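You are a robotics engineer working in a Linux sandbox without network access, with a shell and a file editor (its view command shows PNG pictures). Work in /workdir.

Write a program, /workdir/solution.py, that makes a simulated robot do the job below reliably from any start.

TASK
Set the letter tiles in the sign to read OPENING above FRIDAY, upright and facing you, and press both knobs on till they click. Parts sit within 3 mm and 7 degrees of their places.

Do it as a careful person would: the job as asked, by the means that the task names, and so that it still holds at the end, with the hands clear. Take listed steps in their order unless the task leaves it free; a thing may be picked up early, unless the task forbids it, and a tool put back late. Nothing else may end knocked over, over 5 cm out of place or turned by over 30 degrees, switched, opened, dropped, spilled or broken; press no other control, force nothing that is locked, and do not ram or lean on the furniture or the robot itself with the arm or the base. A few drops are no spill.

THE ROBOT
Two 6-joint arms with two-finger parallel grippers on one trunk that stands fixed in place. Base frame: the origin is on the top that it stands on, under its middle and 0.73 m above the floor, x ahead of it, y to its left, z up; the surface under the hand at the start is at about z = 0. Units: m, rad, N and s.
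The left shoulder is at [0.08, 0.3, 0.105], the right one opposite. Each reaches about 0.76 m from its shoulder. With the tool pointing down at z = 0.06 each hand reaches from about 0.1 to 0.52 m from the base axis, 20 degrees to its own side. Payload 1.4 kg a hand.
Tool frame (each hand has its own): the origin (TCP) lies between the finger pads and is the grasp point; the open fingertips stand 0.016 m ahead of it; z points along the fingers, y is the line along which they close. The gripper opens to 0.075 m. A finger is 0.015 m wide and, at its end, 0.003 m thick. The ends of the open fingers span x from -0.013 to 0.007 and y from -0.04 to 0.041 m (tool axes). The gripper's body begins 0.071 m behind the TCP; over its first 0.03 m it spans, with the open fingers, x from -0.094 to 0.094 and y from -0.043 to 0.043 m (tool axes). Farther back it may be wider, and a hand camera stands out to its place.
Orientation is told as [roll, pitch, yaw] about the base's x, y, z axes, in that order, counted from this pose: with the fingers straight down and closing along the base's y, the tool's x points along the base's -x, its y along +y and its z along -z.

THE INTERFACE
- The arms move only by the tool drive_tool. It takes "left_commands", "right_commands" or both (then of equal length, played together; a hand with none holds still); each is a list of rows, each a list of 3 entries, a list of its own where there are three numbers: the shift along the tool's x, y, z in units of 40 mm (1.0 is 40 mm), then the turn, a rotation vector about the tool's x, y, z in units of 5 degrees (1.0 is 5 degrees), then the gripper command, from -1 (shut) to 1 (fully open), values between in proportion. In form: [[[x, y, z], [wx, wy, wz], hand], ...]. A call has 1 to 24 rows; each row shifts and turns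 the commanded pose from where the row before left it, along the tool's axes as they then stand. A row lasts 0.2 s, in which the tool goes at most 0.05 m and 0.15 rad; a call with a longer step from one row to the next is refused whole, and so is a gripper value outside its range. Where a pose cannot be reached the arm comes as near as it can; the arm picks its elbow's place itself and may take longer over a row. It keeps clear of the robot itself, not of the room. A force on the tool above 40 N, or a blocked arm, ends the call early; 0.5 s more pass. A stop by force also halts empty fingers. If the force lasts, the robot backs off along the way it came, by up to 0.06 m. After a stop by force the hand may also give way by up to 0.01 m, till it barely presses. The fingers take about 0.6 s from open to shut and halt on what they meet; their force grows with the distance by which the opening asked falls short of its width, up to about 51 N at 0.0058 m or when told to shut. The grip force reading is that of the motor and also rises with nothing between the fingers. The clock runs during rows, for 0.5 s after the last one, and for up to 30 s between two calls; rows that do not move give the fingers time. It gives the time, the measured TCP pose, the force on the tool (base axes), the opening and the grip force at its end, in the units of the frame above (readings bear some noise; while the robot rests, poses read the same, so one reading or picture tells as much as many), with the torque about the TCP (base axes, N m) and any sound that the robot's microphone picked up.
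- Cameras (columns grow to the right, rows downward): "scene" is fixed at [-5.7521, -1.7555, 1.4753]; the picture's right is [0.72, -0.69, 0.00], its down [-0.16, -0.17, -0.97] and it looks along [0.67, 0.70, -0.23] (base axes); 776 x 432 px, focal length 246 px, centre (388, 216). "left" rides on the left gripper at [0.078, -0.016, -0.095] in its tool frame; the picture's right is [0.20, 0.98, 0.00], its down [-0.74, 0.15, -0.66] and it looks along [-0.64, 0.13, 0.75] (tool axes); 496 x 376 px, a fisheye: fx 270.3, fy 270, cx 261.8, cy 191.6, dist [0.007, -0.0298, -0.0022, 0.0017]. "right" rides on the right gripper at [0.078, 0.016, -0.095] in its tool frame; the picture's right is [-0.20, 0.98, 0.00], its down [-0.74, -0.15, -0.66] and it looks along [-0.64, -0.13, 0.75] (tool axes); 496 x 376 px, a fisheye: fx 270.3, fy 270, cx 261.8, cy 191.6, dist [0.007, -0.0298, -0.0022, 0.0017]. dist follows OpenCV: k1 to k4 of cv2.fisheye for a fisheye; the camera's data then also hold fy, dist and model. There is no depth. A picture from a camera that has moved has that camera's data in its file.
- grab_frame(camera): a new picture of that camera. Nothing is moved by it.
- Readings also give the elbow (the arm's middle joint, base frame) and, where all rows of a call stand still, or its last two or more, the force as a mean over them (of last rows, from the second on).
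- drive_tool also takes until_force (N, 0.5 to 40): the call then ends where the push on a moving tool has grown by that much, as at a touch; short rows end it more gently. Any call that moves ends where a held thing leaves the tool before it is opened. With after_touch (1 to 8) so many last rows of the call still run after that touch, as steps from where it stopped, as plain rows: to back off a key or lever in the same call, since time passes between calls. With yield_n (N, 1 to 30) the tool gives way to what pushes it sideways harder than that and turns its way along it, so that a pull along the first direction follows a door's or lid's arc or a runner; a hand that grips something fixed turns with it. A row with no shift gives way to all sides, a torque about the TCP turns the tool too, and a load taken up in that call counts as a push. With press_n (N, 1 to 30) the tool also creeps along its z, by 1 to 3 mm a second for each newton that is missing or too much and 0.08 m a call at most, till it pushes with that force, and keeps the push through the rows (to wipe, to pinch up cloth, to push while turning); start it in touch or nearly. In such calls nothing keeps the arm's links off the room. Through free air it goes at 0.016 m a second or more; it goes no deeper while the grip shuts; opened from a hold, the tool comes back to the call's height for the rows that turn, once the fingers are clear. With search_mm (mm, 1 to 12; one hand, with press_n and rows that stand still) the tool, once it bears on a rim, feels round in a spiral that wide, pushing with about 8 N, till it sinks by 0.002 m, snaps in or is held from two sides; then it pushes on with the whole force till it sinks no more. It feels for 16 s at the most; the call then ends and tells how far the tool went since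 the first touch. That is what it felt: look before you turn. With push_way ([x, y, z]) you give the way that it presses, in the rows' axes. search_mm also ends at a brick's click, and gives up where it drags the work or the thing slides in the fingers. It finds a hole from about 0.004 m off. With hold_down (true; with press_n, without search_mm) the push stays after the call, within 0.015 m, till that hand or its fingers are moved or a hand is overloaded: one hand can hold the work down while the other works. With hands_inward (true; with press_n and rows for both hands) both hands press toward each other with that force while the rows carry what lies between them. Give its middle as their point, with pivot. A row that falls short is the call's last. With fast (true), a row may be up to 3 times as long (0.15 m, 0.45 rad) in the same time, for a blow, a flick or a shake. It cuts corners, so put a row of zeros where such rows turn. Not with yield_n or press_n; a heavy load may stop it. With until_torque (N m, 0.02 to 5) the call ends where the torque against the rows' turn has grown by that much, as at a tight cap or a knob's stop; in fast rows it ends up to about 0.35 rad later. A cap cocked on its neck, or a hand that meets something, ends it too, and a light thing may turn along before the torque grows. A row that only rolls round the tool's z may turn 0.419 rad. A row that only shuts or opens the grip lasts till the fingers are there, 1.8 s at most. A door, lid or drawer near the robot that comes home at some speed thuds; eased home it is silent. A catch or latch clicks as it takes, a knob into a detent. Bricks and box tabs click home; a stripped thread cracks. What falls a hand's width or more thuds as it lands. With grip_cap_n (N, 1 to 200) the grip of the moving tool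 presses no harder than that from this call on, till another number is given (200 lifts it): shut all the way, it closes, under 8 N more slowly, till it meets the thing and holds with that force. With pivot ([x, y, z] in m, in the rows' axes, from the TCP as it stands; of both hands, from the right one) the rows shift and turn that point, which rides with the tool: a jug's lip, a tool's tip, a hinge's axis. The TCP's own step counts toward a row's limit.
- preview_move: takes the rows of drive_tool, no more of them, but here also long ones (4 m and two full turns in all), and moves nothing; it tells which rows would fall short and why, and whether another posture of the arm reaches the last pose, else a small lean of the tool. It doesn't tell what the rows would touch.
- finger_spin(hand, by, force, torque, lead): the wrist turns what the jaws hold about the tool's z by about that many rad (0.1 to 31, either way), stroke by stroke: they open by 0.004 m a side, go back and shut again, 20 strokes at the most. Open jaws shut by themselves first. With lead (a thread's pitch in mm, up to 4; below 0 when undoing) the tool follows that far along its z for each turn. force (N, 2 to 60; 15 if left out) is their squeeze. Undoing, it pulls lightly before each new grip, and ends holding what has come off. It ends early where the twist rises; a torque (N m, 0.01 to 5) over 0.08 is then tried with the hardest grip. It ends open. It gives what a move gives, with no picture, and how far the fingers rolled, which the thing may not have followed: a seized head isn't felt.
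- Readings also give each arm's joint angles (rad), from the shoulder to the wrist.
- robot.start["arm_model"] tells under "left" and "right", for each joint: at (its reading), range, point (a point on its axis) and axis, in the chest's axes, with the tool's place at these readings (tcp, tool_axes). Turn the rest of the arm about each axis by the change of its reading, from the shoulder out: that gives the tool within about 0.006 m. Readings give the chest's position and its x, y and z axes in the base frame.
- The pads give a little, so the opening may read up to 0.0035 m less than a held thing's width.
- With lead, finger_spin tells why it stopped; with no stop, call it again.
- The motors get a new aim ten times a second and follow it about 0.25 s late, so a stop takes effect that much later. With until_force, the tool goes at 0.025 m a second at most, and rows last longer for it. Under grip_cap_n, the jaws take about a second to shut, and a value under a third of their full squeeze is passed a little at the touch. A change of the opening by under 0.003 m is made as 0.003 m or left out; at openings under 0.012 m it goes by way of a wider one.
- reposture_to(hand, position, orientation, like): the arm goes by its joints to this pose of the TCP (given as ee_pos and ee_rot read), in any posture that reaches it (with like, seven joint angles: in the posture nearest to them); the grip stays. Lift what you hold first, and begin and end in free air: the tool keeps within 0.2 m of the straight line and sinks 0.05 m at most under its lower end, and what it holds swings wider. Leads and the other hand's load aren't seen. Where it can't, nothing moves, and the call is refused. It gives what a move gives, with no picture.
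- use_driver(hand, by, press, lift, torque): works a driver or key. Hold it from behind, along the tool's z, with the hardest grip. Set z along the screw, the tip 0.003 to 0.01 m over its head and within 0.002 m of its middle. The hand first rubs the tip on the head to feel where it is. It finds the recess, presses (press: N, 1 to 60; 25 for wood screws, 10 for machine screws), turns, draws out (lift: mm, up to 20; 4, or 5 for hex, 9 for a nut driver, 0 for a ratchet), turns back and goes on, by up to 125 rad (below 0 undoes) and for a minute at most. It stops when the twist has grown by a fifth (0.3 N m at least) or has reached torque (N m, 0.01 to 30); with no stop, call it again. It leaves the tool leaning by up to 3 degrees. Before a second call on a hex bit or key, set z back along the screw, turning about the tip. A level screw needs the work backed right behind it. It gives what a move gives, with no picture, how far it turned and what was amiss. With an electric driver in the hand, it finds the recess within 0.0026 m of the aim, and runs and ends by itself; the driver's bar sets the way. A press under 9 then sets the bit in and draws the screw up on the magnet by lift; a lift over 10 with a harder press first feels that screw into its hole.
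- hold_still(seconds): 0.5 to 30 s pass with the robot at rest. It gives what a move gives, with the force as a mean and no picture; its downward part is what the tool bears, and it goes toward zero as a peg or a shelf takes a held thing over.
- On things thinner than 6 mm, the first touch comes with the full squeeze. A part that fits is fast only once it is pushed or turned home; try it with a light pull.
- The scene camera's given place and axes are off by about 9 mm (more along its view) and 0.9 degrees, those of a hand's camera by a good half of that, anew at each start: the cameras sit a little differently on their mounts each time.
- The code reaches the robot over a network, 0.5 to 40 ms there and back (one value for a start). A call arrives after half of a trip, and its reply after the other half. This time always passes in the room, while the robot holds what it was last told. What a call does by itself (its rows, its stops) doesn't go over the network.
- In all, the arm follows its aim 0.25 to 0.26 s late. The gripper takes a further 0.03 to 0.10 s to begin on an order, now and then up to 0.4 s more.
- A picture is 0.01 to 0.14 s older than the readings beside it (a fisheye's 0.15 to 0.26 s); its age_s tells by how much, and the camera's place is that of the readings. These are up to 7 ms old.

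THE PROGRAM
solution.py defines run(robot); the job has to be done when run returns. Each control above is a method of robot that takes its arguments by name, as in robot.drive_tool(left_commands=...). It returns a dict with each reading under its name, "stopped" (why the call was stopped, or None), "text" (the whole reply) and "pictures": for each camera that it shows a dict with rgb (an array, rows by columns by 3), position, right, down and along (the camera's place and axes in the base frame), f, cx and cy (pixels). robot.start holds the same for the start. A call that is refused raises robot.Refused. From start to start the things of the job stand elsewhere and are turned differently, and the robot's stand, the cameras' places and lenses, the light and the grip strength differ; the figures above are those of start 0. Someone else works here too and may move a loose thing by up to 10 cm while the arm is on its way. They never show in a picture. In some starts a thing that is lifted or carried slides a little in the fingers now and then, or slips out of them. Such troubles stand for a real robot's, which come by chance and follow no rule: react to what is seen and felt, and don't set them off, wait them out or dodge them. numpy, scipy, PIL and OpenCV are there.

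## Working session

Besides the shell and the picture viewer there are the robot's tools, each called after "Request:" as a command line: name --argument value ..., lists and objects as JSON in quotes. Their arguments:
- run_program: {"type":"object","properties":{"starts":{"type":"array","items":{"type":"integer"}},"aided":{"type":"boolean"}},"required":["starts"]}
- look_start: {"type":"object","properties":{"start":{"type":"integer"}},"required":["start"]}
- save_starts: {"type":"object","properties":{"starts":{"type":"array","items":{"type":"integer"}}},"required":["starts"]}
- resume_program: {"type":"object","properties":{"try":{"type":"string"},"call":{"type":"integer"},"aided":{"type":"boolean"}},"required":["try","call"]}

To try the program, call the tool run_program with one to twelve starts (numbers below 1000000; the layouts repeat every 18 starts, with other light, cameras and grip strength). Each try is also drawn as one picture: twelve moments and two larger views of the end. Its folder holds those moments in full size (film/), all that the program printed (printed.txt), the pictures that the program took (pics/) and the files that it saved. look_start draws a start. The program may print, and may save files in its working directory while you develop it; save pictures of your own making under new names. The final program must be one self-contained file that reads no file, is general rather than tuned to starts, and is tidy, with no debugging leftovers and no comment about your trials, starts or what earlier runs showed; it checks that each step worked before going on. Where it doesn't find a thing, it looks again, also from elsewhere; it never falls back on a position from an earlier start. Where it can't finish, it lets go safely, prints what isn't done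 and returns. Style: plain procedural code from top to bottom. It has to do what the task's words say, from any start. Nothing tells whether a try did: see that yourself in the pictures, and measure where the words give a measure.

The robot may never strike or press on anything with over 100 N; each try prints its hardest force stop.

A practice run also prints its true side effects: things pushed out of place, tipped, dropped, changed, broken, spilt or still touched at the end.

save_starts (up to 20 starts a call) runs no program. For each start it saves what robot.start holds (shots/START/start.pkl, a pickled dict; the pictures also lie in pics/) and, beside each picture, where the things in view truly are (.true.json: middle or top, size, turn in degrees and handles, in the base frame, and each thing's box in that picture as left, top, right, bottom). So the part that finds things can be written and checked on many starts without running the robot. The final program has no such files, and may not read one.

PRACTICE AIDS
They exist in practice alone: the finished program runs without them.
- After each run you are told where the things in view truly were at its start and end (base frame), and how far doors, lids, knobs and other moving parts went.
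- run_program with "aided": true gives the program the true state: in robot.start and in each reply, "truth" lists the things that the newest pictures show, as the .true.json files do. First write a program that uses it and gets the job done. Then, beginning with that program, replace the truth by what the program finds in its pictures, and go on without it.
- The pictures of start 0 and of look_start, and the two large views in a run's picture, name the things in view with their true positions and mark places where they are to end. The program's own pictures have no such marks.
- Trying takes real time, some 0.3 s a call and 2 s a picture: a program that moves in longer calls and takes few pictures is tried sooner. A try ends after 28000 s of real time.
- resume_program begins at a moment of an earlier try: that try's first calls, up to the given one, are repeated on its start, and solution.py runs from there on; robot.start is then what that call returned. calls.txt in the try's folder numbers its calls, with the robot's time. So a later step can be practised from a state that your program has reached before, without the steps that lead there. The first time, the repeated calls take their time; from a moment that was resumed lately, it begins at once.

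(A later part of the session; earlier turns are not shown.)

```bash
cd /workdir; cat src/p1_base.py src/p2_shapes.py src/p3_vision.py
```

```text
"""Set the letter tiles in the sign to read OPENING above FRIDAY and press both knobs on.

The hand cameras find the sign, the holders, the tiles and the knobs by fitting their shapes to the
pictures. The same fits teach a filter how far each arm is from where it reads. Every pick and
every insertion is aimed by a fresh picture and checked by another.
"""
import itertools
import math
from types import SimpleNamespace as Record

import cv2
import numpy as np
from scipy.ndimage import correlate1d, gaussian_filter, maximum_filter
from scipy.optimize import linear_sum_assignment
from scipy.spatial import ConvexHull

MM, DEG = 0.001, math.pi / 180
WORDS = ("OPENING", "FRIDAY")
SIDE = {"left": 1.0, "right": -1.0}
OTHER = {"left": "right", "right": "left"}
UP = np.array([0.0, 0.0, 1.0])
W = Record()  # all that is known about the robot and the table; run() fills it


class Trouble(Exception):
    """A step did not work; the caller looks again and tries anew."""


# ---------------------------------------------------------------- rigid motions

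def rx(a):
    c, s = math.cos(a), math.sin(a)
    return np.array([[1, 0, 0], [0, c, -s], [0, s, c]])


def ry(a):
    c, s = math.cos(a), math.sin(a)
    return np.array([[c, 0, s], [0, 1, 0], [-s, 0, c]])


def rz(a):
    c, s = math.cos(a), math.sin(a)
    return np.array([[c, -s, 0], [s, c, 0], [0, 0, 1]])


def rot(vector):
    return cv2.Rodrigues(np.array(vector, float))[0]


def rotvec(R):
    axis = np.array([R[2, 1] - R[1, 2], R[0, 2] - R[2, 0], R[1, 0] - R[0, 1]]) / 2
    sine, cosine = norm(axis), (R[0, 0] + R[1, 1] + R[2, 2] - 1) / 2
    if cosine < -0.9:
        return cv2.Rodrigues(np.array(R))[0].ravel()
    return axis * (math.atan2(sine, cosine) / sine if sine > 1e-12 else 1)


def frame(R=np.eye(3), p=(0, 0, 0)):
    T = np.eye(4)
    T[:3, :3], T[:3, 3] = R, p
    return T


def shift(x, y, z):
    return frame(p=(x, y, z))


def inv(T):
    return frame(T[:3, :3].T, -T[:3, :3].T @ T[:3, 3])


def carry(T, points):
    return np.asarray(points) @ T[:3, :3].T + T[:3, 3]


def exp6(v):
    return frame(rot(v[:3]), v[3:6])


def log6(T):
    return np.concatenate([rotvec(T[:3, :3]), T[:3, 3]])


def norm(v):
    return np.sqrt(np.sum(np.square(v), axis=-1))


def unit(v):
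    return v / (norm(v)[..., None] + 1e-12)


def wrap(angle):
    return (angle + math.pi) % (2 * math.pi) - math.pi


def spread(turn, move):
    """Covariance of a pose from its standard deviations in degrees and millimetres."""
    return np.diag(np.r_[np.ones(3) * turn * DEG, np.ones(3) * move * MM] ** 2)


# ---------------------------------------------------------------- the arm

DOWN = np.diag([-1.0, 1.0, -1.0])
UPPER, FORE, WRIST, HAND, ASIDE = 0.264, math.hypot(0.245, 0.06), 0.0741, 0.1661, 0.044
ELBOW_ZERO = math.pi / 2 + math.atan2(0.06, 0.245)
LOWEST = np.array([-2.583, -1.535, 0.035, -1.535, 0.035, -2.059])
HIGHEST = np.array([3.019, 2.059, 3.054, 1.535, 3.106, 2.059])
HOME = np.array([-30, -10, 90, 82, 90, 0]) * DEG  # raised and swung outward


def foot(hand):
    return np.array([0.06, SIDE[hand] * 0.3, 0.0])


def chain(hand, q):
    """The places of shoulder, elbow and both wrist joints, and the tool's pose."""
    side = SIDE[hand]
    R = rz(-side * q[0])
    rise = ELBOW_ZERO - q[1] - q[2]
    shoulder = foot(hand) + R @ (0.02, 0, 0.105)
    elbow = shoulder + R @ (UPPER * math.sin(q[1]), 0, UPPER * math.cos(q[1]))
    bend = elbow + R @ (FORE * math.cos(rise), 0, FORE * math.sin(rise))
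    R = R @ ry(q[1] + q[2] + q[3] - math.pi)
    wrist = bend - WRIST * R[:, 2]
    R = R @ rx(side * (q[4] - math.pi / 2)) @ rz(side * q[5]) @ DOWN
    return (shoulder, elbow, bend, wrist), frame(R, wrist + HAND * R[:, 2] + ASIDE * R[:, 0])


def forward(hand, q):
    return chain(hand, q)[1]


def inverse(hand, T):
    """Joint angles for a tool pose; None where the arm is too short."""
    side = SIDE[hand]
    wrist = T[:3, 3] - HAND * T[:3, 2] - ASIDE * T[:3, 0] - foot(hand)
    swing = math.atan2(wrist[1], wrist[0])
    R = rz(-swing) @ T[:3, :3] @ DOWN
    pitch = math.atan2(R[0, 2], R[2, 2])
    lean = math.asin(min(1, max(-1, -R[1, 2])))
    out = math.hypot(wrist[0], wrist[1]) - 0.02 + WRIST * math.sin(pitch)
    up = wrist[2] - 0.105 + WRIST * math.cos(pitch)
    span, slope = math.hypot(out, up), math.atan2(up, out)
    if not 0.03 < span < UPPER + FORE - 1e-4:
        return None
    q2 = math.pi / 2 - slope - math.acos((UPPER ** 2 + span ** 2 - FORE ** 2) / (2 * UPPER * span))
    q3 = ELBOW_ZERO - q2 - slope + math.acos((FORE ** 2 + span ** 2 - UPPER ** 2) / (2 * FORE * span))
    return np.array([-side * swing, q2, q3, pitch + math.pi - q2 - q3, side * lean + math.pi / 2,
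                     side * math.atan2(R[1, 0], R[1, 1])])


def spare(q):
    """How far the joints are from their limits, and from folding the hand onto the shoulder."""
    if q is None:
        return -1.0
    return min((q - LOWEST).min(), (HIGHEST - q).min(), q[2] - 14 * DEG, q[1] + 55 * DEG)


def tool_pose(p, heading=0.0, pitch=0.0):
    return frame(rz(heading) @ ry(-pitch) @ DOWN, p)


def read_pose(reply, hand):
    roll, pitch, yaw = reply[hand + "_ee_rot"]
    return frame(rz(yaw) @ ry(pitch) @ rx(roll) @ DOWN, reply[hand + "_ee_pos"])


# ---------------------------------------------------------------- shapes (millimetres)

TABLE, DARK, BASE, BRASS, WOOD, CREAM, BROWN, INK = range(8)
TILE_THICK, TILE_WIDE, TILE_TALL = 9 * MM, 44 * MM, 66 * MM
BALL_RADIUS, COLLAR_END = 12.5 * MM, 24 * MM


def solid(corners, material):
    """A convex body with its edges and face planes."""
    points = np.array(corners, float) * MM
    hull = ConvexHull(points)
    edges, normals = [], []
    for i, (triangle, beside) in enumerate(zip(hull.simplices, hull.neighbors)):
        for k, j in enumerate(beside):
            if j > i and hull.equations[i, :3] @ hull.equations[j, :3] < 0.9995:
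                edges.append(np.delete(triangle, k))
                normals.append(hull.equations[[i, j], :3])
    middle = (points.min(0) + points.max(0)) / 2
    return Record(points=points, edges=np.array(edges), normals=np.array(normals), material=material,
                  planes=np.unique(hull.equations.round(7), axis=0), middle=middle,
                  radius=norm(points - middle).max())


def box(xs, ys, zs, material):
    return solid([(x, y, z) for x in xs for y in ys for z in zs], material)


def turned(x, y, rings, material, sides=16):
    angles = np.arange(sides) * 2 * math.pi / sides
    return solid([(x + r * math.cos(a), y + r * math.sin(a), z) for r, z in rings for a in angles], material)


def rail(slots, gap, length, outer, wall, end, material):
    """A row of slots: two side walls and the dividers between them."""
    x, _, z = slots[0]
    ys = sorted(slot[1] for slot in slots)
    first, last = ys[0] - length / 2 - end, ys[-1] + length / 2 + end
    walls = [box((x + k * gap / 2, x + k * outer / 2), (first, last), (z, z + wall), material) for k in (-1, 1)]
    spans = zip([first] + [y + length / 2 for y in ys], [y - length / 2 for y in ys] + [last])
    return walls + [box((x - gap / 2, x + gap / 2), span, (z, z + wall), material) for span in spans]


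# Slots from left to right, back row first. A thing's x points away from the robot.
SIGN_ROWS = [[(30.4, (3 - i) * 50.1, 54) for i in range(7)], [(-29.7, (2.5 - i) * 50.1, 12) for i in range(6)]]
SIGN_WALL, HOLDER_WALL = 15.6, 11.0
POSTS = [(30.2, 192.4, 104), (30.2, -192.4, 104)]
HOLDER_ROWS = {hand: [[(36, (1.5 - i) * 54, 40) for i in range(4)],
                      [(-34, (1 + side / 2 - i) * 54, 12) for i in range(3)]] for hand, side in SIDE.items()}


def sign_shape():
    parts = [box((-49.6, 49.6), (-205, 205), (0, 12), BASE), box((17.5, 43.3), (-178, 178), (12, 54), BASE)]
    for row in SIGN_ROWS:
        parts += rail(row, 11.35, 46.4, 18.9, SIGN_WALL, 3.8, BRASS)
    for x, y, z in POSTS:
        parts += [turned(x, y, [(9.5, 12), (9.5, z)], BRASS),
                  turned(x, y, [(3.8, z), (3.8, z + 10), (2.3, z + 12)], BRASS, 10)]
    return parts


def holder_shape(hand):
    parts = [box((-54.5, 54.5), (-110, 110), (0, 12), WOOD), box((22.7, 49.3), (-109.5, 109.5), (12, 40), WOOD)]
    for row in HOLDER_ROWS[hand]:
        parts += rail(row, 13, 47, 19.5, HOLDER_WALL, 3.4, WOOD)
    return parts


def drawing_shape():
    """A leaning sheet with a picture of the finished sign on it."""
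    def patch(ys, heights, proud, material):
        return solid([(-96 + z * 184 / 265 - d, y, z) for y in ys for z in heights for d in (0, proud)], material)
    return [solid([(x, y, z) for x, z in ((-96, 0), (96, 0), (88, 265)) for y in (-210, 210)], CREAM),
            patch((-194, 194), (41, 53), 0.3, BASE), patch((-171, 171), (53, 131), 0.3, BASE),
            patch((-142, 142), (61, 119), 0.6, CREAM), patch((-192, -175), (53, 200), 0.3, BRASS),
            patch((175, 192), (53, 200), 0.3, BRASS)]


def finger_shapes(opening):
    """Both fingers in the tool's frame, from sections of (z, x range, y range)."""
    sections = [(16, (-5.5, 5.9), (0, 2.6)), (-4.5, (-24.3, 4.1), (0.6, 6.9)), (-36.3, (-55.2, 5.3), (3.2, 18.3))]
    return [solid([(x, k * (opening / MM / 2 + y), z) for z, xs, ys in sections[j:j + 2] for x in xs for y in ys], DARK)
            for k in (-1, 1) for j in (0, 1)]


def hand_shape(opening):
    """All of the gripper that its own camera sees."""
    half = opening / MM / 2
    roots = [solid([(x, k * (half + y), z) for z, xs, ys in [(-36.3, (-55.2, 5.3), (3.2, 18.3)), (-57, (-70, 9), (1, 31)),
                                                             (-72, (-70, 9), (1, 31))] for x in xs for y in ys], DARK)
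             for k in (-1, 1)]
    return finger_shapes(opening) + roots + [box((-100, 0), (-60, 60), (-120, -64), DARK)]


# A tile's origin is the middle of its bottom, and its letter looks along -x.
# A knob's origin is the middle of its ball, and its collar lies along -z.
TILE = [box((-4.5, 4), (-22, 22), (0, 66), CREAM), box((4, 4.5), (-21.5, 21.5), (0.5, 65.5), BROWN)]
TILE_SHADE = [box((-4.5, 4.5), (-22, 22), (65.8, 66.1), DARK)]  # the top of a tile between the fingers
KNOB = [turned(0, 0, [(10.1, -24), (10.1, -12)], BRASS),
        turned(0, 0, [(12.65 * math.cos(a * DEG), 12.65 * math.sin(a * DEG)) for a in range(-80, 81, 20)], BRASS)]
FIXTURES = {"sign": sign_shape(), "left": holder_shape("left"), "right": holder_shape("right"),
            "drawing": drawing_shape(), "carton": [box((-70, 70), (-110, 110), (0, 80), WOOD)]}


# ---------------------------------------------------------------- pictures

# Pictures are turned by half a turn, so that the fingers hang from the top.
FOCAL, CENTRE, SIZE = np.array([270.3, 270.0]), np.array([233.2, 183.4]), (496, 376)
LENS = (0.007, -0.0298, -0.0022, 0.0017)

# How each material looks beside the gripper's body: share, then mean and spread of
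# log(red / green), log(green / blue) and log(green).
LOOKS = [
    (TABLE, 1.5, (-0.16, -0.085, 1.25), (0.025, 0.025, 0.22)), (TABLE, 0.5, (-0.135, -0.06, 0.7), (0.03, 0.035, 0.35)),
    (DARK, 1.0, (-0.01, -0.01, 0.15), (0.03, 0.035, 0.22)), (DARK, 0.5, (0.02, 0.05, -0.1), (0.04, 0.045, 0.3)),
    (BASE, 0.6, (0.14, -0.03, 0.55), (0.05, 0.035, 0.28)), (BASE, 0.4, (0.27, 0.1, -0.1), (0.05, 0.055, 0.3)),
    (BRASS, 0.4, (0.35, 0.8, 0.1), (0.08, 0.16, 0.4)), (BRASS, 0.6, (0.17, 0.56, 0.85), (0.07, 0.12, 0.45)),
    (WOOD, 0.45, (0.25, 0.36, 0.8), (0.035, 0.05, 0.3)), (WOOD, 0.55, (0.17, 0.25, 1.2), (0.035, 0.045, 0.25)),
    (CREAM, 0.7, (0.06, 0.09, 1.35), (0.04, 0.045, 0.28)), (CREAM, 0.4, (-0.01, 0.01, 1.6), (0.03, 0.04, 0.25)),
    (BROWN, 0.5, (0.39, 0.43, 0.5), (0.055, 0.065, 0.25)),
    (INK, 0.4, (0.6, 0.21, 0.15), (0.14, 0.11, 0.3)), (INK, 0.1, (0.32, 0.15, 0.65), (0.07, 0.06, 0.2)),
]
COLOUR_LOW, COLOUR_STEP, COLOUR_BINS = np.array([-0.6, -0.6, 1.7]), np.array([0.025, 0.035, 0.07]), (90, 75, 58)


def lens(angle):
    square = angle * angle
    return 1 + square * (LENS[0] + square * (LENS[1] + square * (LENS[2] + square * LENS[3])))


def project(points):
    off = np.hypot(points[..., 0], points[..., 1]) + 1e-12
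    angle = np.minimum(np.arctan2(off, points[..., 2]), 1.5)
    return CENTRE + FOCAL * points[..., :2] * (angle * lens(angle) / off)[..., None]


def rays_of(pixels):
    flat = (pixels - CENTRE) / FOCAL
    angle = off = norm(flat) + 1e-12
    for _ in range(8):
        angle = off / lens(np.minimum(angle, 1.3))
    return np.concatenate([flat * (np.sin(angle) / off)[..., None], np.cos(angle)[..., None]], -1)


def in_view(pixels, margin=4):
    inside = ((pixels > margin) & (pixels < np.array(SIZE) - 1 - margin)).all(-1)
    return inside & (norm(pixels - CENTRE) < 262)


def sample(image, pixels):
    """The image at an array of pixels (rows, columns, 2); it may have many channels."""
    at = pixels.astype(np.float32)
    if image.ndim == 3 and image.shape[2] > 4:
        return np.concatenate([sample(image[..., :4], at), sample(image[..., 4:], at)], -1)
    return cv2.remap(image, at[..., 0], at[..., 1], cv2.INTER_LINEAR, borderMode=cv2.BORDER_REPLICATE)


def colour_of(rgb):
    logs = np.log(rgb + 6)
    return np.stack([logs[..., 0] - logs[..., 1], logs[..., 1] - logs[..., 2], logs[..., 1]], -1)


def colour_bin(colour):
    bins = np.clip((colour - COLOUR_LOW) / COLOUR_STEP, 0, np.array(COLOUR_BINS) - 1).astype(int)
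    return np.ravel_multi_index(np.moveaxis(bins, -1, 0), COLOUR_BINS)


def make_palette(images):
    """A table from colour to the chance of each material, for one camera's cast and exposure."""
    body = np.median([colour_of(cv2.blur(image[12:44, 180:300].astype(np.float32), (5, 5))) for image in images], (0, 1, 2))
    random = np.random.default_rng(0)
    counts = np.zeros((8, np.prod(COLOUR_BINS)))
    for material, share, mean, deviation in LOOKS:
        noise = random.normal(size=(60000, 3)) / np.sqrt(random.chisquare(7, (60000, 1)) / 7)
        a, b, green = (body + mean + noise * deviation).clip(-3, 8).T
        rgb = (np.exp(np.stack([green + a, green, green - b], -1)) - 6).clip(0, 255)
        counts[material] += share * np.bincount(colour_bin(colour_of(rgb)), minlength=counts.shape[1])
    counts = counts.reshape(8, *COLOUR_BINS)
    counts = (gaussian_filter(counts, (0, 1, 1, 1)) + 0.02 * gaussian_filter(counts, (0, 4, 4, 4))).reshape(8, -1)
    return Record(body=body, chance=(counts / (counts.sum(0) + 1e-3)).T.astype(np.float32))


def develop(pic):
    """Work out which material each pixel shows."""
    rgb = pic.image.astype(np.float32)
    pic.root = np.sqrt(rgb + 4)
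    pic.colour = colour_of(cv2.GaussianBlur(rgb, (0, 0), 0.6))
    pic.chance = W.palette[pic.hand].chance[colour_bin(pic.colour)]


def cast(rays, things):
    """Depth, material and index of what each ray meets first; a thing is (solids, pose in the camera)."""
    depth, material, index = np.full(len(rays), np.inf), np.full(len(rays), TABLE), np.full(len(rays), -1)
    for k, (solids, M) in enumerate(things):
        eye, ways = -M[:3, :3].T @ M[:3, 3], rays @ M[:3, :3]
        for part in solids:
            to_middle = part.middle - eye
            gap = to_middle @ to_middle - part.radius ** 2
            near = np.flatnonzero(ways @ to_middle > math.sqrt(gap)) if gap > 0 else np.arange(len(ways))
            height = -(part.planes[:, :3] @ eye + part.planes[:, 3])
            front = height < 0
            if not len(near) or not front.any():
                continue
            rate = part.planes[:, :3] @ ways[near].T
            enter = (height[front, None] / np.minimum(rate[front], -1e-9)).max(0)
            leave = (height[~front, None] / np.maximum(rate[~front], 1e-9)).min(0)
            hit = (enter < leave) & (enter < depth[near])
            depth[near[hit]], material[near[hit]], index[near[hit]] = enter[hit], part.material, k
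    return depth, material, index


def outline(solids, M, others, spacing=3.0):
    """Points on the visible edges of a thing, with their normals in the picture and the materials on both sides."""
    eye = -M[:3, :3].T @ M[:3, 3]
    ends = np.concatenate([part.points[part.edges] for part in solids])
    normals = np.concatenate([part.normals for part in solids])
    facing = np.einsum("ejk,ek->ej", normals, eye - ends[:, 0]) > 0
    sharp = np.einsum("ek,ek->e", normals[:, 0], normals[:, 1]) < 0.6
    ends = ends[(facing[:, 0] != facing[:, 1]) | (facing[:, 0] & sharp)]
    along = ends[:, 1] - ends[:, 0]
    count = np.ceil(norm(along) * FOCAL[0] / norm(ends.mean(1) - eye) / spacing).astype(int).clip(1, 150)
    edge = np.repeat(np.arange(len(count)), count)
    share = (np.arange(len(edge)) - np.repeat(np.cumsum(count) - count, count) + 0.5) / count[edge]
    points = ends[edge, 0] + along[edge] * share[:, None]
    pixels, distance = project(carry(M, points)), norm(points - eye)
    tangent = project(carry(M, points + 1e-4 * unit(along)[edge])) - pixels
    keep = in_view(pixels) & (norm(tangent) * distance > 2e-5 * FOCAL[0])
    points, pixels, distance, across = points[keep], pixels[keep], distance[keep], unit(tangent[keep, ::-1] * (-1, 1))
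    rays = rays_of(np.concatenate([pixels - 1.2 * across, pixels, pixels + 1.2 * across]))
    depth, material, index = (v.reshape(3, -1) for v in cast(rays, [(solids, M)] + others))
    keep = (depth[1] > distance - 0.7 * MM) & (index == 0).any(0) & ~((index > 0) & (depth < distance - 4 * MM)).any(0)
    return Record(points=points[keep], across=across[keep], before=material[0, keep], after=material[2, keep])


def contrast(pic, edges, line):
    chance, each = sample(pic.chance, line), np.arange(len(line))
    return (chance[each, :, edges.after] - chance[each, :, edges.before]) * in_view(line, 0)


def match(pic, edges, pixels, reach):
    """For each edge point: how far along its normal the picture shows that edge, and how clearly."""
    step = max(0.5, reach / 5)
    steps = np.arange(-round(2.5 * reach / step) - 6, round(2.5 * reach / step) + 7) * step
    line = pixels[:, None] + edges.across[:, None] * steps[None, :, None]
    taps = np.arange(-6, 7)
    kernel = taps * np.exp(-(taps * step / max(1.5, reach / 2)) ** 2 / 2)
    score = correlate1d(contrast(pic, edges, line), kernel / kernel[7:].sum(), axis=1).clip(0, None) / 2
    if reach <= 1.5:
        slope = norm(correlate1d(sample(pic.root, line), [-0.5, -1, -1, 0, 1, 1, 0.5], axis=1)) / 5
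        score = slope / (slope + 1) * (0.3 + score)
    score, steps, each = score[:, 6:-6], steps[6:-6], np.arange(len(pixels))
    best = np.argmax(score * np.exp(-(steps / (1.5 * reach)) ** 2 / 2), 1).clip(1, len(steps) - 2)
    for _ in range(2):
        best = (best + np.argmax([score[each, best + k] + 1e-9 * (k == 0) for k in (-1, 0, 1)], 0) - 1).clip(1, len(steps) - 2)
    left, peak, right = (score[each, best + k] for k in (-1, 0, 1))
    between = ((right - left) / (2 * (2 * peak - left - right) + 1e-6)).clip(-0.5, 0.5)
    return steps[best] + step * between, peak * ((peak >= left) & (peak >= right))


def fit(pic, solids, M, cov, others=(), reach=12, start=np.zeros(6)):
    """Move a thing from its expected pose M in the camera, within cov, till its edges lie on the picture's.

    The result tells the pose, the share of edges that were found (good) and their number (count).
    """
    change, nudges = start, [exp6(1e-5 * axis) for axis in np.eye(6)]
    for width in [r for r in (24, 16, 12, 8, 5, 3, 2, 1.5, 1) if r <= max(reach, 2)]:
        edges = outline(solids, M @ exp6(change), list(others), 3 if width < 8 else 6)
        if len(edges.points) < 10:
            return Record(M=M, change=start, good=0.0, count=0, support=0.0, strain=0.0)
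        for _ in range(2):
            now = M @ exp6(change)
            pixels = project(carry(now, edges.points))
            offset, clear = match(pic, edges, pixels, width)
            J = np.stack([((project(carry(now @ nudge, edges.points)) - pixels) * edges.across).sum(1)
                          for nudge in nudges], 1) / 1e-5
            offset = offset + J @ change
            for _ in range(4):
                weight = (clear / width) ** 2 / (1 + ((offset - J @ change) / (0.7 * width)) ** 2) ** 2
                weight /= max(0.5, (clear ** 2).sum() / 60)
                info = J.T @ (J * weight[:, None])
                pull = np.linalg.solve(np.eye(6) + info @ cov, J.T @ (weight * offset))
                change = cov @ pull
    M = M @ exp6(change)
    line = project(carry(M, edges.points))[:, None] + edges.across[:, None] * np.array([-2.0, 2.0])[:, None]
    found = (np.diff(contrast(pic, edges, line))[:, 0] > 0.5)[edges.before != edges.after]
    return Record(M=M, change=change, pull=pull, info=info, strain=float(pull @ change),
                  support=float(np.mean(clear / (1 + (offset - J @ change) ** 2))),
                  good=float(found.mean()) if len(found) else 0.0, count=len(found))
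```

```bash
cd /workdir; cat src/p4_filter.py src/p5_find.py src/p6_room.py
```

```text
# ---------------------------------------------------------------- where arms and fixtures truly are

# For each arm: offsets of the joints, their sag and their play, the foot's pose, the hand's pose on the wrist,
# and a rest that changes from posture to posture.
OFFSET, SAG, PLAY, FOOT, FLANGE, REST = (slice(6 * k, 6 * k + 6) for k in range(6))
ARM_SPREAD = np.r_[[1.2 * DEG] + [2 * DEG] * 5, np.array([0, 1, 1, 3, 3, 0]) * DEG, [0.15 * DEG] * 6,
                   [0.6 * DEG] * 3, [8 * MM] * 3, [1 * DEG] * 3, [2 * MM] * 3, [0.4 * DEG] * 3, [1.8 * MM] * 3]
USUAL_PLAY = np.array([0.3, 0, 0, 0.1, 0.2, 0.2]) * DEG
FRICTION = np.array([0.5, 1.05, 1.05, 0.85, 0.7, 0.75]) * DEG
ARM_AT = {"left": 0, "right": 36}
FIXTURE_AT = {name: slice(72 + 3 * k, 75 + 3 * k) for k, name in enumerate(FIXTURES)}


def reset_filter():
    W.state = np.zeros(72 + 3 * len(FIXTURES))
    W.cov = np.diag(np.r_[ARM_SPREAD, ARM_SPREAD, np.zeros(3 * len(FIXTURES))] ** 2)
    W.posture = {hand: np.zeros(6) for hand in SIDE}


def arm_state(hand, state=None):
    return (W.state if state is None else state)[ARM_AT[hand]:ARM_AT[hand] + 36]


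def levers(hand, q, point=(-0.04, 0, -0.09)):
    """The lever that a weight at this point of the tool has on each joint; by default it is the hand's own."""
    joints, tool = chain(hand, q)
    arms = carry(tool, point) - np.array(joints)
    outward = rz(-SIDE[hand] * q[0])
    return np.r_[0, arms[:3] @ outward[:, 0], arms[3] @ outward[:, 1] * SIDE[hand], 0]


def joint_error(hand, q, lag, errors):
    """True less read joint angles; lag is the command's lead over the reading."""
    return errors[OFFSET] + errors[SAG] * levers(hand, q) * 4 - (USUAL_PLAY + errors[PLAY]) * np.clip(lag / FRICTION, -1, 1)


def true_pose(hand, q, lag=np.zeros(6), state=None):
    errors = arm_state(hand, state)
    tool = forward(hand, q + joint_error(hand, q, lag, errors))
    return exp6(errors[FOOT]) @ tool @ exp6(errors[FLANGE] + errors[REST])


def joints_for(hand, T):
    """The readings at which the tool truly has pose T; None where it is out of reach."""
    errors = arm_state(hand)
    q = inverse(hand, inv(exp6(errors[FOOT])) @ T @ inv(exp6(errors[FLANGE] + errors[REST])))
    return None if q is None else q - joint_error(hand, q - errors[OFFSET], np.zeros(6), errors)


def fixture_pose(name, state=None):
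    x, y, yaw = (W.state if state is None else state)[FIXTURE_AT[name]]
    return frame(rz(yaw), (x, y, 0))


def camera_pose(pic, state=None):
    return true_pose(pic.hand, pic.q, pic.lag, state) @ W.mount[pic.hand]


def age_rest(pic):
    """The unexplained rest of an arm's error is forgotten as the arm moves."""
    keep = 0.8 * math.exp(-norm(pic.q - W.posture[pic.hand]) / (25 * DEG))
    W.posture[pic.hand] = pic.q
    rest = ARM_AT[pic.hand] + np.arange(36)[REST]
    W.state[rest] *= keep
    W.cov[rest] *= keep
    W.cov[:, rest] *= keep
    W.cov[rest, rest] += (1 - keep ** 2) * ARM_SPREAD[REST] ** 2


def place_fixture(name, place, doubt):
    """Start afresh with a fixture's x, y and yaw."""
    at = FIXTURE_AT[name]
    W.state[at], W.cov[at], W.cov[:, at] = place, 0, 0
    W.cov[at, at] = np.diag([doubt, doubt, doubt / 0.2]) ** 2
    W.found.add(name)


def sensitivity(pic, pose_of):
    """A thing's expected pose in the camera, and how that changes with the filter's state."""
    M = inv(camera_pose(pic)) @ pose_of(W.state)
    J = np.zeros((6, len(W.state)))
    for k in np.r_[ARM_AT[pic.hand]:ARM_AT[pic.hand] + 36, 72:len(W.state)]:
        state = W.state.copy()
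        state[k] += 1e-5
        J[:, k] = log6(inv(camera_pose(pic, state) @ M) @ pose_of(state)) / 1e-5
    return M, J


def learn_height(hand, points, floor):
    """The lowest of these points of the tool rests on a floor: let the filter learn from it, if that is believable."""
    def height(state):
        return carry(true_pose(hand, W.q[hand], lag_of(hand), state), points)[:, 2].min() - floor

    error = height(W.state)
    if abs(error) < 10 * MM:
        J = np.array([height(W.state + 1e-5 * axis) - error for axis in np.eye(len(W.state))]) / 1e-5
        gain = W.cov @ J / (J @ W.cov @ J + (0.8 * MM) ** 2)
        W.state, W.cov = W.state - gain * error, W.cov - np.outer(gain, J @ W.cov)
    note("touched", error / MM)


def reach_for(solids, M, cov):
    """How many pixels a thing's edges may be off."""
    ends = np.concatenate([part.points for part in solids])
    pixels = project(carry(M, ends))
    ends, pixels = ends[in_view(pixels, -60)], pixels[in_view(pixels, -60)]
    if not len(ends):
        return 0
    values, vectors = np.linalg.eigh(cov)
    moves = [norm(project(carry(M @ exp6(v), ends)) - pixels) for v in (vectors * np.sqrt(values.clip(0, None))).T]
    return 2 + 1.3 * np.median(norm(np.transpose(moves)))


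def scenery(pic, without=()):
    """All known things as (solids, pose in the camera), but for those named."""
    view = inv(camera_pose(pic))
    things = [(pic.gripper, inv(W.mount[pic.hand]))]
    things += [(FIXTURES[name], view @ fixture_pose(name)) for name in sorted(W.found) if name not in without]
    for part in W.parts:
        if not any(part is other for other in without) and part.where in ("seated", "loose", pic.hand):
            things.append((part.shape, inv(W.mount[pic.hand]) @ part.pose if part.where == pic.hand else view @ pose_of(part)))
    return things


def pose_of(part):
    """Where a seated or loose part is."""
    return seat_pose(part.seat) @ part.pose if part.where == "seated" else part.pose


def seat_pose(seat):
    return fixture_pose(seat.fixture) @ shift(*seat.place)


def sight_fixture(pic, name, solids=None, least=0.45):
    """Fit a fixture to the picture and let the filter learn from it. Gives the fit; None where it isn't seen."""
    solids = solids or FIXTURES[name]
    M, J = sensitivity(pic, lambda state: fixture_pose(name, state))
    cov = J @ W.cov @ J.T
    reach = reach_for(solids, M, cov)
    if not reach:
        return None
    seen = fit(pic, solids, M, cov + spread(0.15, 0.5), scenery(pic, [name]), reach)
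    if seen.count < 40:
        return None
    seen.agrees = seen.good > least and seen.strain < 40
    if seen.agrees:
        gain = W.cov @ J.T
        W.state = W.state + gain @ seen.pull
        W.cov = W.cov - gain @ np.linalg.solve(np.eye(6) + seen.info @ (cov + spread(0.15, 0.5)), seen.info) @ gain.T
        W.cov = (W.cov + W.cov.T) / 2
    return seen


# ---------------------------------------------------------------- finding things

CELL = 10 * MM
GRID_X, GRID_Y = np.arange(-0.05, 0.85, CELL), np.arange(-0.95, 0.95, CELL)
LEVELS = np.array([0, 12, 30, 50, 70, 95, 130, 170, 210, 250]) * MM
GRID = np.stack(np.meshgrid(LEVELS, GRID_X, GRID_Y, indexing="ij"), -1)[..., [1, 2, 0]]
PIXELS = np.stack(np.meshgrid(np.arange(0.0, SIZE[0]), np.arange(0.0, SIZE[1])), -1)
RAYS = rays_of(PIXELS)
ALIKE = np.eye(8, dtype=np.float32)
ALIKE[[BASE, BASE, CREAM, BROWN], [INK, BROWN, INK, INK]] = 0.6


def calibrate_mount(hand, pics):
    """Where the camera truly sits on the gripper, from the outline of the fingers."""
    side = SIDE[hand]
    axes = np.array([[-side * 0.2025, 0.739, -0.643], [-0.9792, -side * 0.153, side * 0.133], [0, 0.656, 0.754]])
    given = frame(rot(rotvec(axes)), (0.078, -side * 0.016, -0.095))
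    lever = np.stack([log6(given @ exp6(1e-5 * axis) @ inv(given)) / 1e-5 for axis in np.eye(6)], 1)
    M, cov = inv(given), lever @ spread(0.5, np.array([4, 4, 10])) @ lever.T
    for wide in (True, False):
        group = [pic for pic in pics if pic.hand == hand and (pic.opening > 0.05) == wide]
        group = sorted(group, key=lambda pic: -pic.chance[70:250, 80:400, TABLE].mean())[:3]
        mean = Record(chance=np.mean([pic.chance for pic in group], 0), root=np.mean([pic.root for pic in group], 0))
        fingers = finger_shapes(np.mean([pic.opening for pic in group]))
        trials = [fit(mean, fingers, M, cov, reach=16 if wide else 5, start=lever[:, 5] * along)
                  for along in ((0, -0.015, 0.015) if wide else (0,))]
        best = max(trials, key=lambda seen: seen.good)
        M, cov = best.M, np.linalg.inv(np.linalg.inv(cov) + best.info)
    W.mount[hand] = inv(M)
    return best.good


def mask_of(things, grow):
    """The pixels that these things cover, grown by some pixels."""
    covered = cast(RAYS[1::3, 1::3].reshape(-1, 3), things)[2].reshape(RAYS[1::3, 1::3].shape[:2]) >= 0
    covered = cv2.resize(covered.astype(np.uint8), SIZE, interpolation=cv2.INTER_NEAREST)
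    return cv2.dilate(covered, cv2.getStructuringElement(cv2.MORPH_ELLIPSE, (2 * grow + 1,) * 2)) > 0


def vote_volume(pics):
    """For each material and each cell over the table: how well the pictures agree that it is there."""
    total, views = np.zeros(GRID.shape[:3] + (8,), np.float32), np.zeros(GRID.shape[:3], np.float32)
    for pic in pics:
        points = carry(inv(camera_pose(pic)), GRID).reshape(-1, len(GRID_Y), 3)
        pixels = project(points)
        free = np.float32(~mask_of(scenery(pic)[:1], 5) & in_view(PIXELS))
        weight = (sample(free, pixels) * in_view(pixels) * np.minimum(1, (0.4 / norm(points)) ** 3)).reshape(views.shape)
        total += sample(cv2.blur(pic.chance, (5, 5)), pixels).reshape(total.shape) * weight[..., None]
        views += weight
    share = total @ ALIKE.T / (views[..., None] + 1e-6)
    return np.moveaxis((share - 0.4) * (views / (views + 0.1))[..., None], -1, 0)


def likely_places(volume, solids, count):
    """The x, y and yaw at which a thing best explains the volume."""
    ends = np.concatenate([part.points for part in solids])
    eye = np.array([-0.25, 0, 0.35])
    shadow = eye[:2] + (ends[:, :2] - eye[:2]) * (eye[2] / (eye[2] - np.minimum(ends[:, 2:], 0.15)))
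    low, high = shadow.min(0) - 0.04, shadow.max(0) + (0, 0.04)
    rays = unit(np.array([(x, y, 0) for x in np.linspace(low[0], high[0], 24) for y in np.linspace(low[1], high[1], 28)]) - eye)
    depth, material, index = cast(rays, [(solids, shift(*-eye))])
    points = eye + rays * np.minimum(depth, -eye[2] / rays[:, 2])[:, None]
    around = (points[:, 0] < 0) & (np.abs(points[:, 1]) < ends[:, 1].max() + 0.04)
    points, material = points[(index == 0) | around], material[(index == 0) | around]
    weights = 1 / np.sqrt(np.bincount(material)[material])
    levels = np.abs(points[:, 2:] - LEVELS).argmin(1)
    padded, yaws = np.pad(volume, ((0, 0), (0, 0), (45, 45), (45, 45))), np.arange(-50, 51, 5) * DEG
    score = np.zeros((len(yaws), len(GRID_X), len(GRID_Y)), np.float32)
    for k, yaw in enumerate(yaws):
        cells = np.round(points @ rz(yaw).T / CELL).astype(int) + 45
        for (i, j, _), level, kind, weight in zip(cells, levels, material, weights / weights.sum()):
            score[k] += weight * padded[kind, level, i:i + len(GRID_X), j:j + len(GRID_Y)]
    peaks = np.argwhere((score == maximum_filter(score, (7, 7, 7))) & (score > 0.02))
    peaks = sorted(peaks, key=lambda at: -score[tuple(at)])[:count]
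    return [np.array([GRID_X[i], GRID_Y[j], yaws[k]]) for k, i, j in peaks]


def with_tiles(name):
    """A fixture's shape; a holder's with all its slots filled."""
    slots = sum(HOLDER_ROWS.get(name, []), [])
    return FIXTURES[name] + [solid(part.points / MM + slot, part.material) for slot in slots for part in TILE]


def showing(pics, name):
    """The pictures that show a fixture, the fullest view first."""
    def fullness(pic):
        points = carry(inv(camera_pose(pic)) @ fixture_pose(name), np.concatenate([part.points for part in FIXTURES[name][:2]]))
        return in_view(project(points)).mean() ** 2 / norm(points).mean()
    return sorted((pic for pic in pics if fullness(pic) > 0.3), key=fullness, reverse=True)


def find_fixture(name, pics, volume):
    """Try the likeliest places of a fixture on the pictures, and keep the one that fits them best."""
    solids = with_tiles(name)
    before, best = (W.state.copy(), W.cov.copy()), (0, None, None)
    for place in likely_places(volume, solids, 4):
        W.state, W.cov = before[0].copy(), before[1].copy()
        if any(norm(place[:2] - fixture_pose(other)[:2, 3]) < 0.1 for other in W.found - {name}):
            continue
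        place_fixture(name, place, 0.015)
        fits = []
        for pic in showing(pics, name)[:4]:
            age_rest(pic)
            fits.append(sight_fixture(pic, name, solids, 0.3))
        merit = sum(seen.good * seen.agrees for seen in fits if seen) / max(2, len(fits))
        best = max(best, (merit, W.state, W.cov), key=lambda trial: trial[0])
        if merit > 0.7:
            break
    W.merit[name] = best[0]
    if best[0] > 0.25:
        W.state, W.cov = best[1:]
    else:
        W.state, W.cov = before
        W.found.discard(name)


# ---------------------------------------------------------------- keeping clear

def finger_balls():
    """One finger as balls (x, y, z, radius), its inner face at y = 0."""
    depths = [16, -4.5, -36.3, -57]
    balls = []
    for z in (14.5, 11, 7, 3, -2, -7, -13, -20, -28, -38, -50):
        far, near, inner, outer = (np.interp(-z, np.negative(depths), v) for v in
                                   ([-5.5, -24.3, -55.2, -70], [5.9, 4.1, 5.3, 9], [0, 0.6, 3.2, 1], [2.6, 6.9, 18.3, 31]))
        r = (outer - inner) / 2
        balls += [(x, inner + r, z, r) for x in np.linspace(far + r, near - r, 2 + int((near - far) / max(8, 2 * r)))]
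    return np.array(balls) * MM


FINGER_BALLS = finger_balls()
BODY_BALLS = np.array([(x, y, -83, 18) for x in (-78, -55, -32, -10) for y in (-31, -10, 10, 31)]
                      + [(-44, 0, z, 33) for z in (-115, -140)] + [(84, 0, -102, 9), (50, 0, -118, 12)]) * MM
TILE_BALLS = np.array([(0, y, z, 4.5) for y in (-18.5, -9, 0, 9, 18.5) for z in (3.5, 12, 22, 33, 44, 54, 62.5)]) * MM
KNOB_BALLS = np.array([(0, 0, 0, 12.5), (0, 0, -16, 10.5)]) * MM


def block(T, xs, ys, zs):
    """An obstacle: a box given in millimetres in frame T, as its pose and half sizes."""
    spans = np.array([xs, ys, zs]) * MM
    return T @ shift(*spans.mean(1)), np.ptp(spans, axis=1) / 2


def fixture_blocks(name):
    T = fixture_pose(name)
    if name == "drawing":
        return [block(T @ shift(-0.096, 0, 0) @ frame(ry(34.8 * DEG)), (0, 60), (-212, 212), (0, 323))]
    blocks = [block(T, *np.transpose([part.points.min(0), part.points.max(0)]) / MM) for part in FIXTURES[name][:2]]
    if name == "sign":
        blocks += [block(T, (x - 8.5, x + 8.5), (y - 8.5, y + 8.5), (12, z + 12)) for x, y, z in POSTS]
    for row in SIGN_ROWS if name == "sign" else HOLDER_ROWS.get(name, []):
        x, _, z = row[0]
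        wall = SIGN_WALL if name == "sign" else HOLDER_WALL
        blocks.append(block(T, (x - 9.5, x + 9.5), (row[-1][1] - 27, row[0][1] + 27), (z, z + wall)))
    return blocks


def part_block(part, pose):
    return block(pose, *((-4.5, 4.5), (-22, 22), (0, 66)) if part.shape is TILE else ((-11, 11), (-11, 11), (-24, 12)))


def as_room(blocks):
    poses, halves = (np.array(v) for v in zip(*blocks))
    return Record(middles=poses[:, :3, 3], axes=poses[:, :3, :3], halves=halves)


def table_blocks(without=()):
    """What stands on the table: the robot's trunk and feet, the fixtures and the parts."""
    blocks = [block(np.eye(4), (-140, -20), (-60, 60), (0, 700))]
    blocks += [block(shift(*foot(hand)), (-45, 45), (-45, 45), (0, 160)) for hand in SIDE]
    for name in sorted(W.found):
        blocks += fixture_blocks(name)
    return blocks + [part_block(part, pose_of(part)) for part in W.parts
                     if part.where in ("seated", "loose") and not any(part is other for other in without)]


def obstacles(hand, without=(), more=(), other=HOME):
    """All that a hand must not touch: the table, what stands on it, and the other arm at these joint angles."""
    blocks = [block(np.eye(4), (-2000, 2000), (-2000, 2000), (-100, 0))] + table_blocks(without) + list(more)
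    joints, tool = chain(OTHER[hand], other)
    for a, b in zip(joints, joints[1:]):
        z = unit(b - a)
        x = unit(np.cross((0.01, 1, 0), z))
        blocks.append(block(frame(np.transpose([x, np.cross(z, x), z]), a), (-55, 55), (-55, 55), (-50, norm(b - a) / MM + 50)))
    return as_room(blocks + [block(tool, (-130, 110), (-80, 80), (-200, 25))])


def clearance(room, points):
    """How far each point is from the nearest obstacle."""
    off = np.abs((points[None] - room.middles[:, None]) @ room.axes) - room.halves[:, None]
    return norm(off.clip(0, None)).min(0)


def hand_balls(hand, opening):
    fingers = [FINGER_BALLS * (1, k, 1, 1) + (0, k * opening / 2, 0, 0) for k in (-1, 1)]
    return np.concatenate(fingers + [BODY_BALLS, [(0.084, -SIDE[hand] * 0.016, -0.102, 0.021)]])


def part_balls(part, pose):
    balls = TILE_BALLS if part.shape is TILE else KNOB_BALLS
    return np.c_[carry(pose, balls[:, :3]), balls[:, 3]]


def gap(room, T, balls):
    """The least distance from some balls, given in frame T, to the obstacles."""
    points = carry(T, balls[:, :3])
    middle = points.mean(0)
    off = np.abs(np.einsum("mk,mkj->mj", middle - room.middles, room.axes)) - room.halves
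    near = norm(off.clip(0, None)) < (norm(points - middle) + balls[:, 3]).max() + 0.04
    if not near.any():
        return 0.04
    off = np.abs((points[None] - room.middles[near, None]) @ room.axes[near]) - room.halves[near, None]
    return min(0.04, (norm(off.clip(0, None)) + off.max(-1).clip(None, 0) - balls[:, 3]).min())


def arm_gap(room, hand, q, balls):
    """The least distance from the arm and all it carries to the obstacles and to its own upper arm."""
    (shoulder, elbow, bend, wrist), tool = chain(hand, q)
    outboard = np.cross(rz(-SIDE[hand] * q[0])[:, 1], unit(bend - wrist))
    links = np.array([(*point, 0.048) for point in (wrist, bend, (bend + elbow) / 2, elbow)]
                     + [(*(wrist + 0.054 * outboard), 0.044), (*(bend + 0.04 * outboard), 0.044)])
    points, way = carry(tool, balls[:, :3]) - shoulder, unit(elbow - shoulder)
    own = (norm(points - np.outer((points @ way).clip(0, UPPER), way)) - balls[:, 3]).min() - 0.045
    return min(own, gap(room, np.eye(4), links), gap(room, true_pose(hand, q), balls))


def column(hand, T, pivot, axis, heights, slack=3 * DEG):
    """Tool poses straight above T, each leaning about the axis through the pivot as little as the arm's reach asks.

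    The list ends where the reach does.
    """
    toward = np.cross(axis, UP) @ (foot(hand) - pivot)
    poses, lean = [], 0.0
    for height in heights:
        while lean < 42 * DEG:
            pose = shift(*(pivot + height * UP)) @ frame(rot(axis * math.copysign(lean, toward))) @ shift(*-pivot) @ T
            if spare(joints_for(hand, pose)) > slack:
                poses.append(pose)
                break
            lean += 2 * DEG
        else:
            break
    return poses
```

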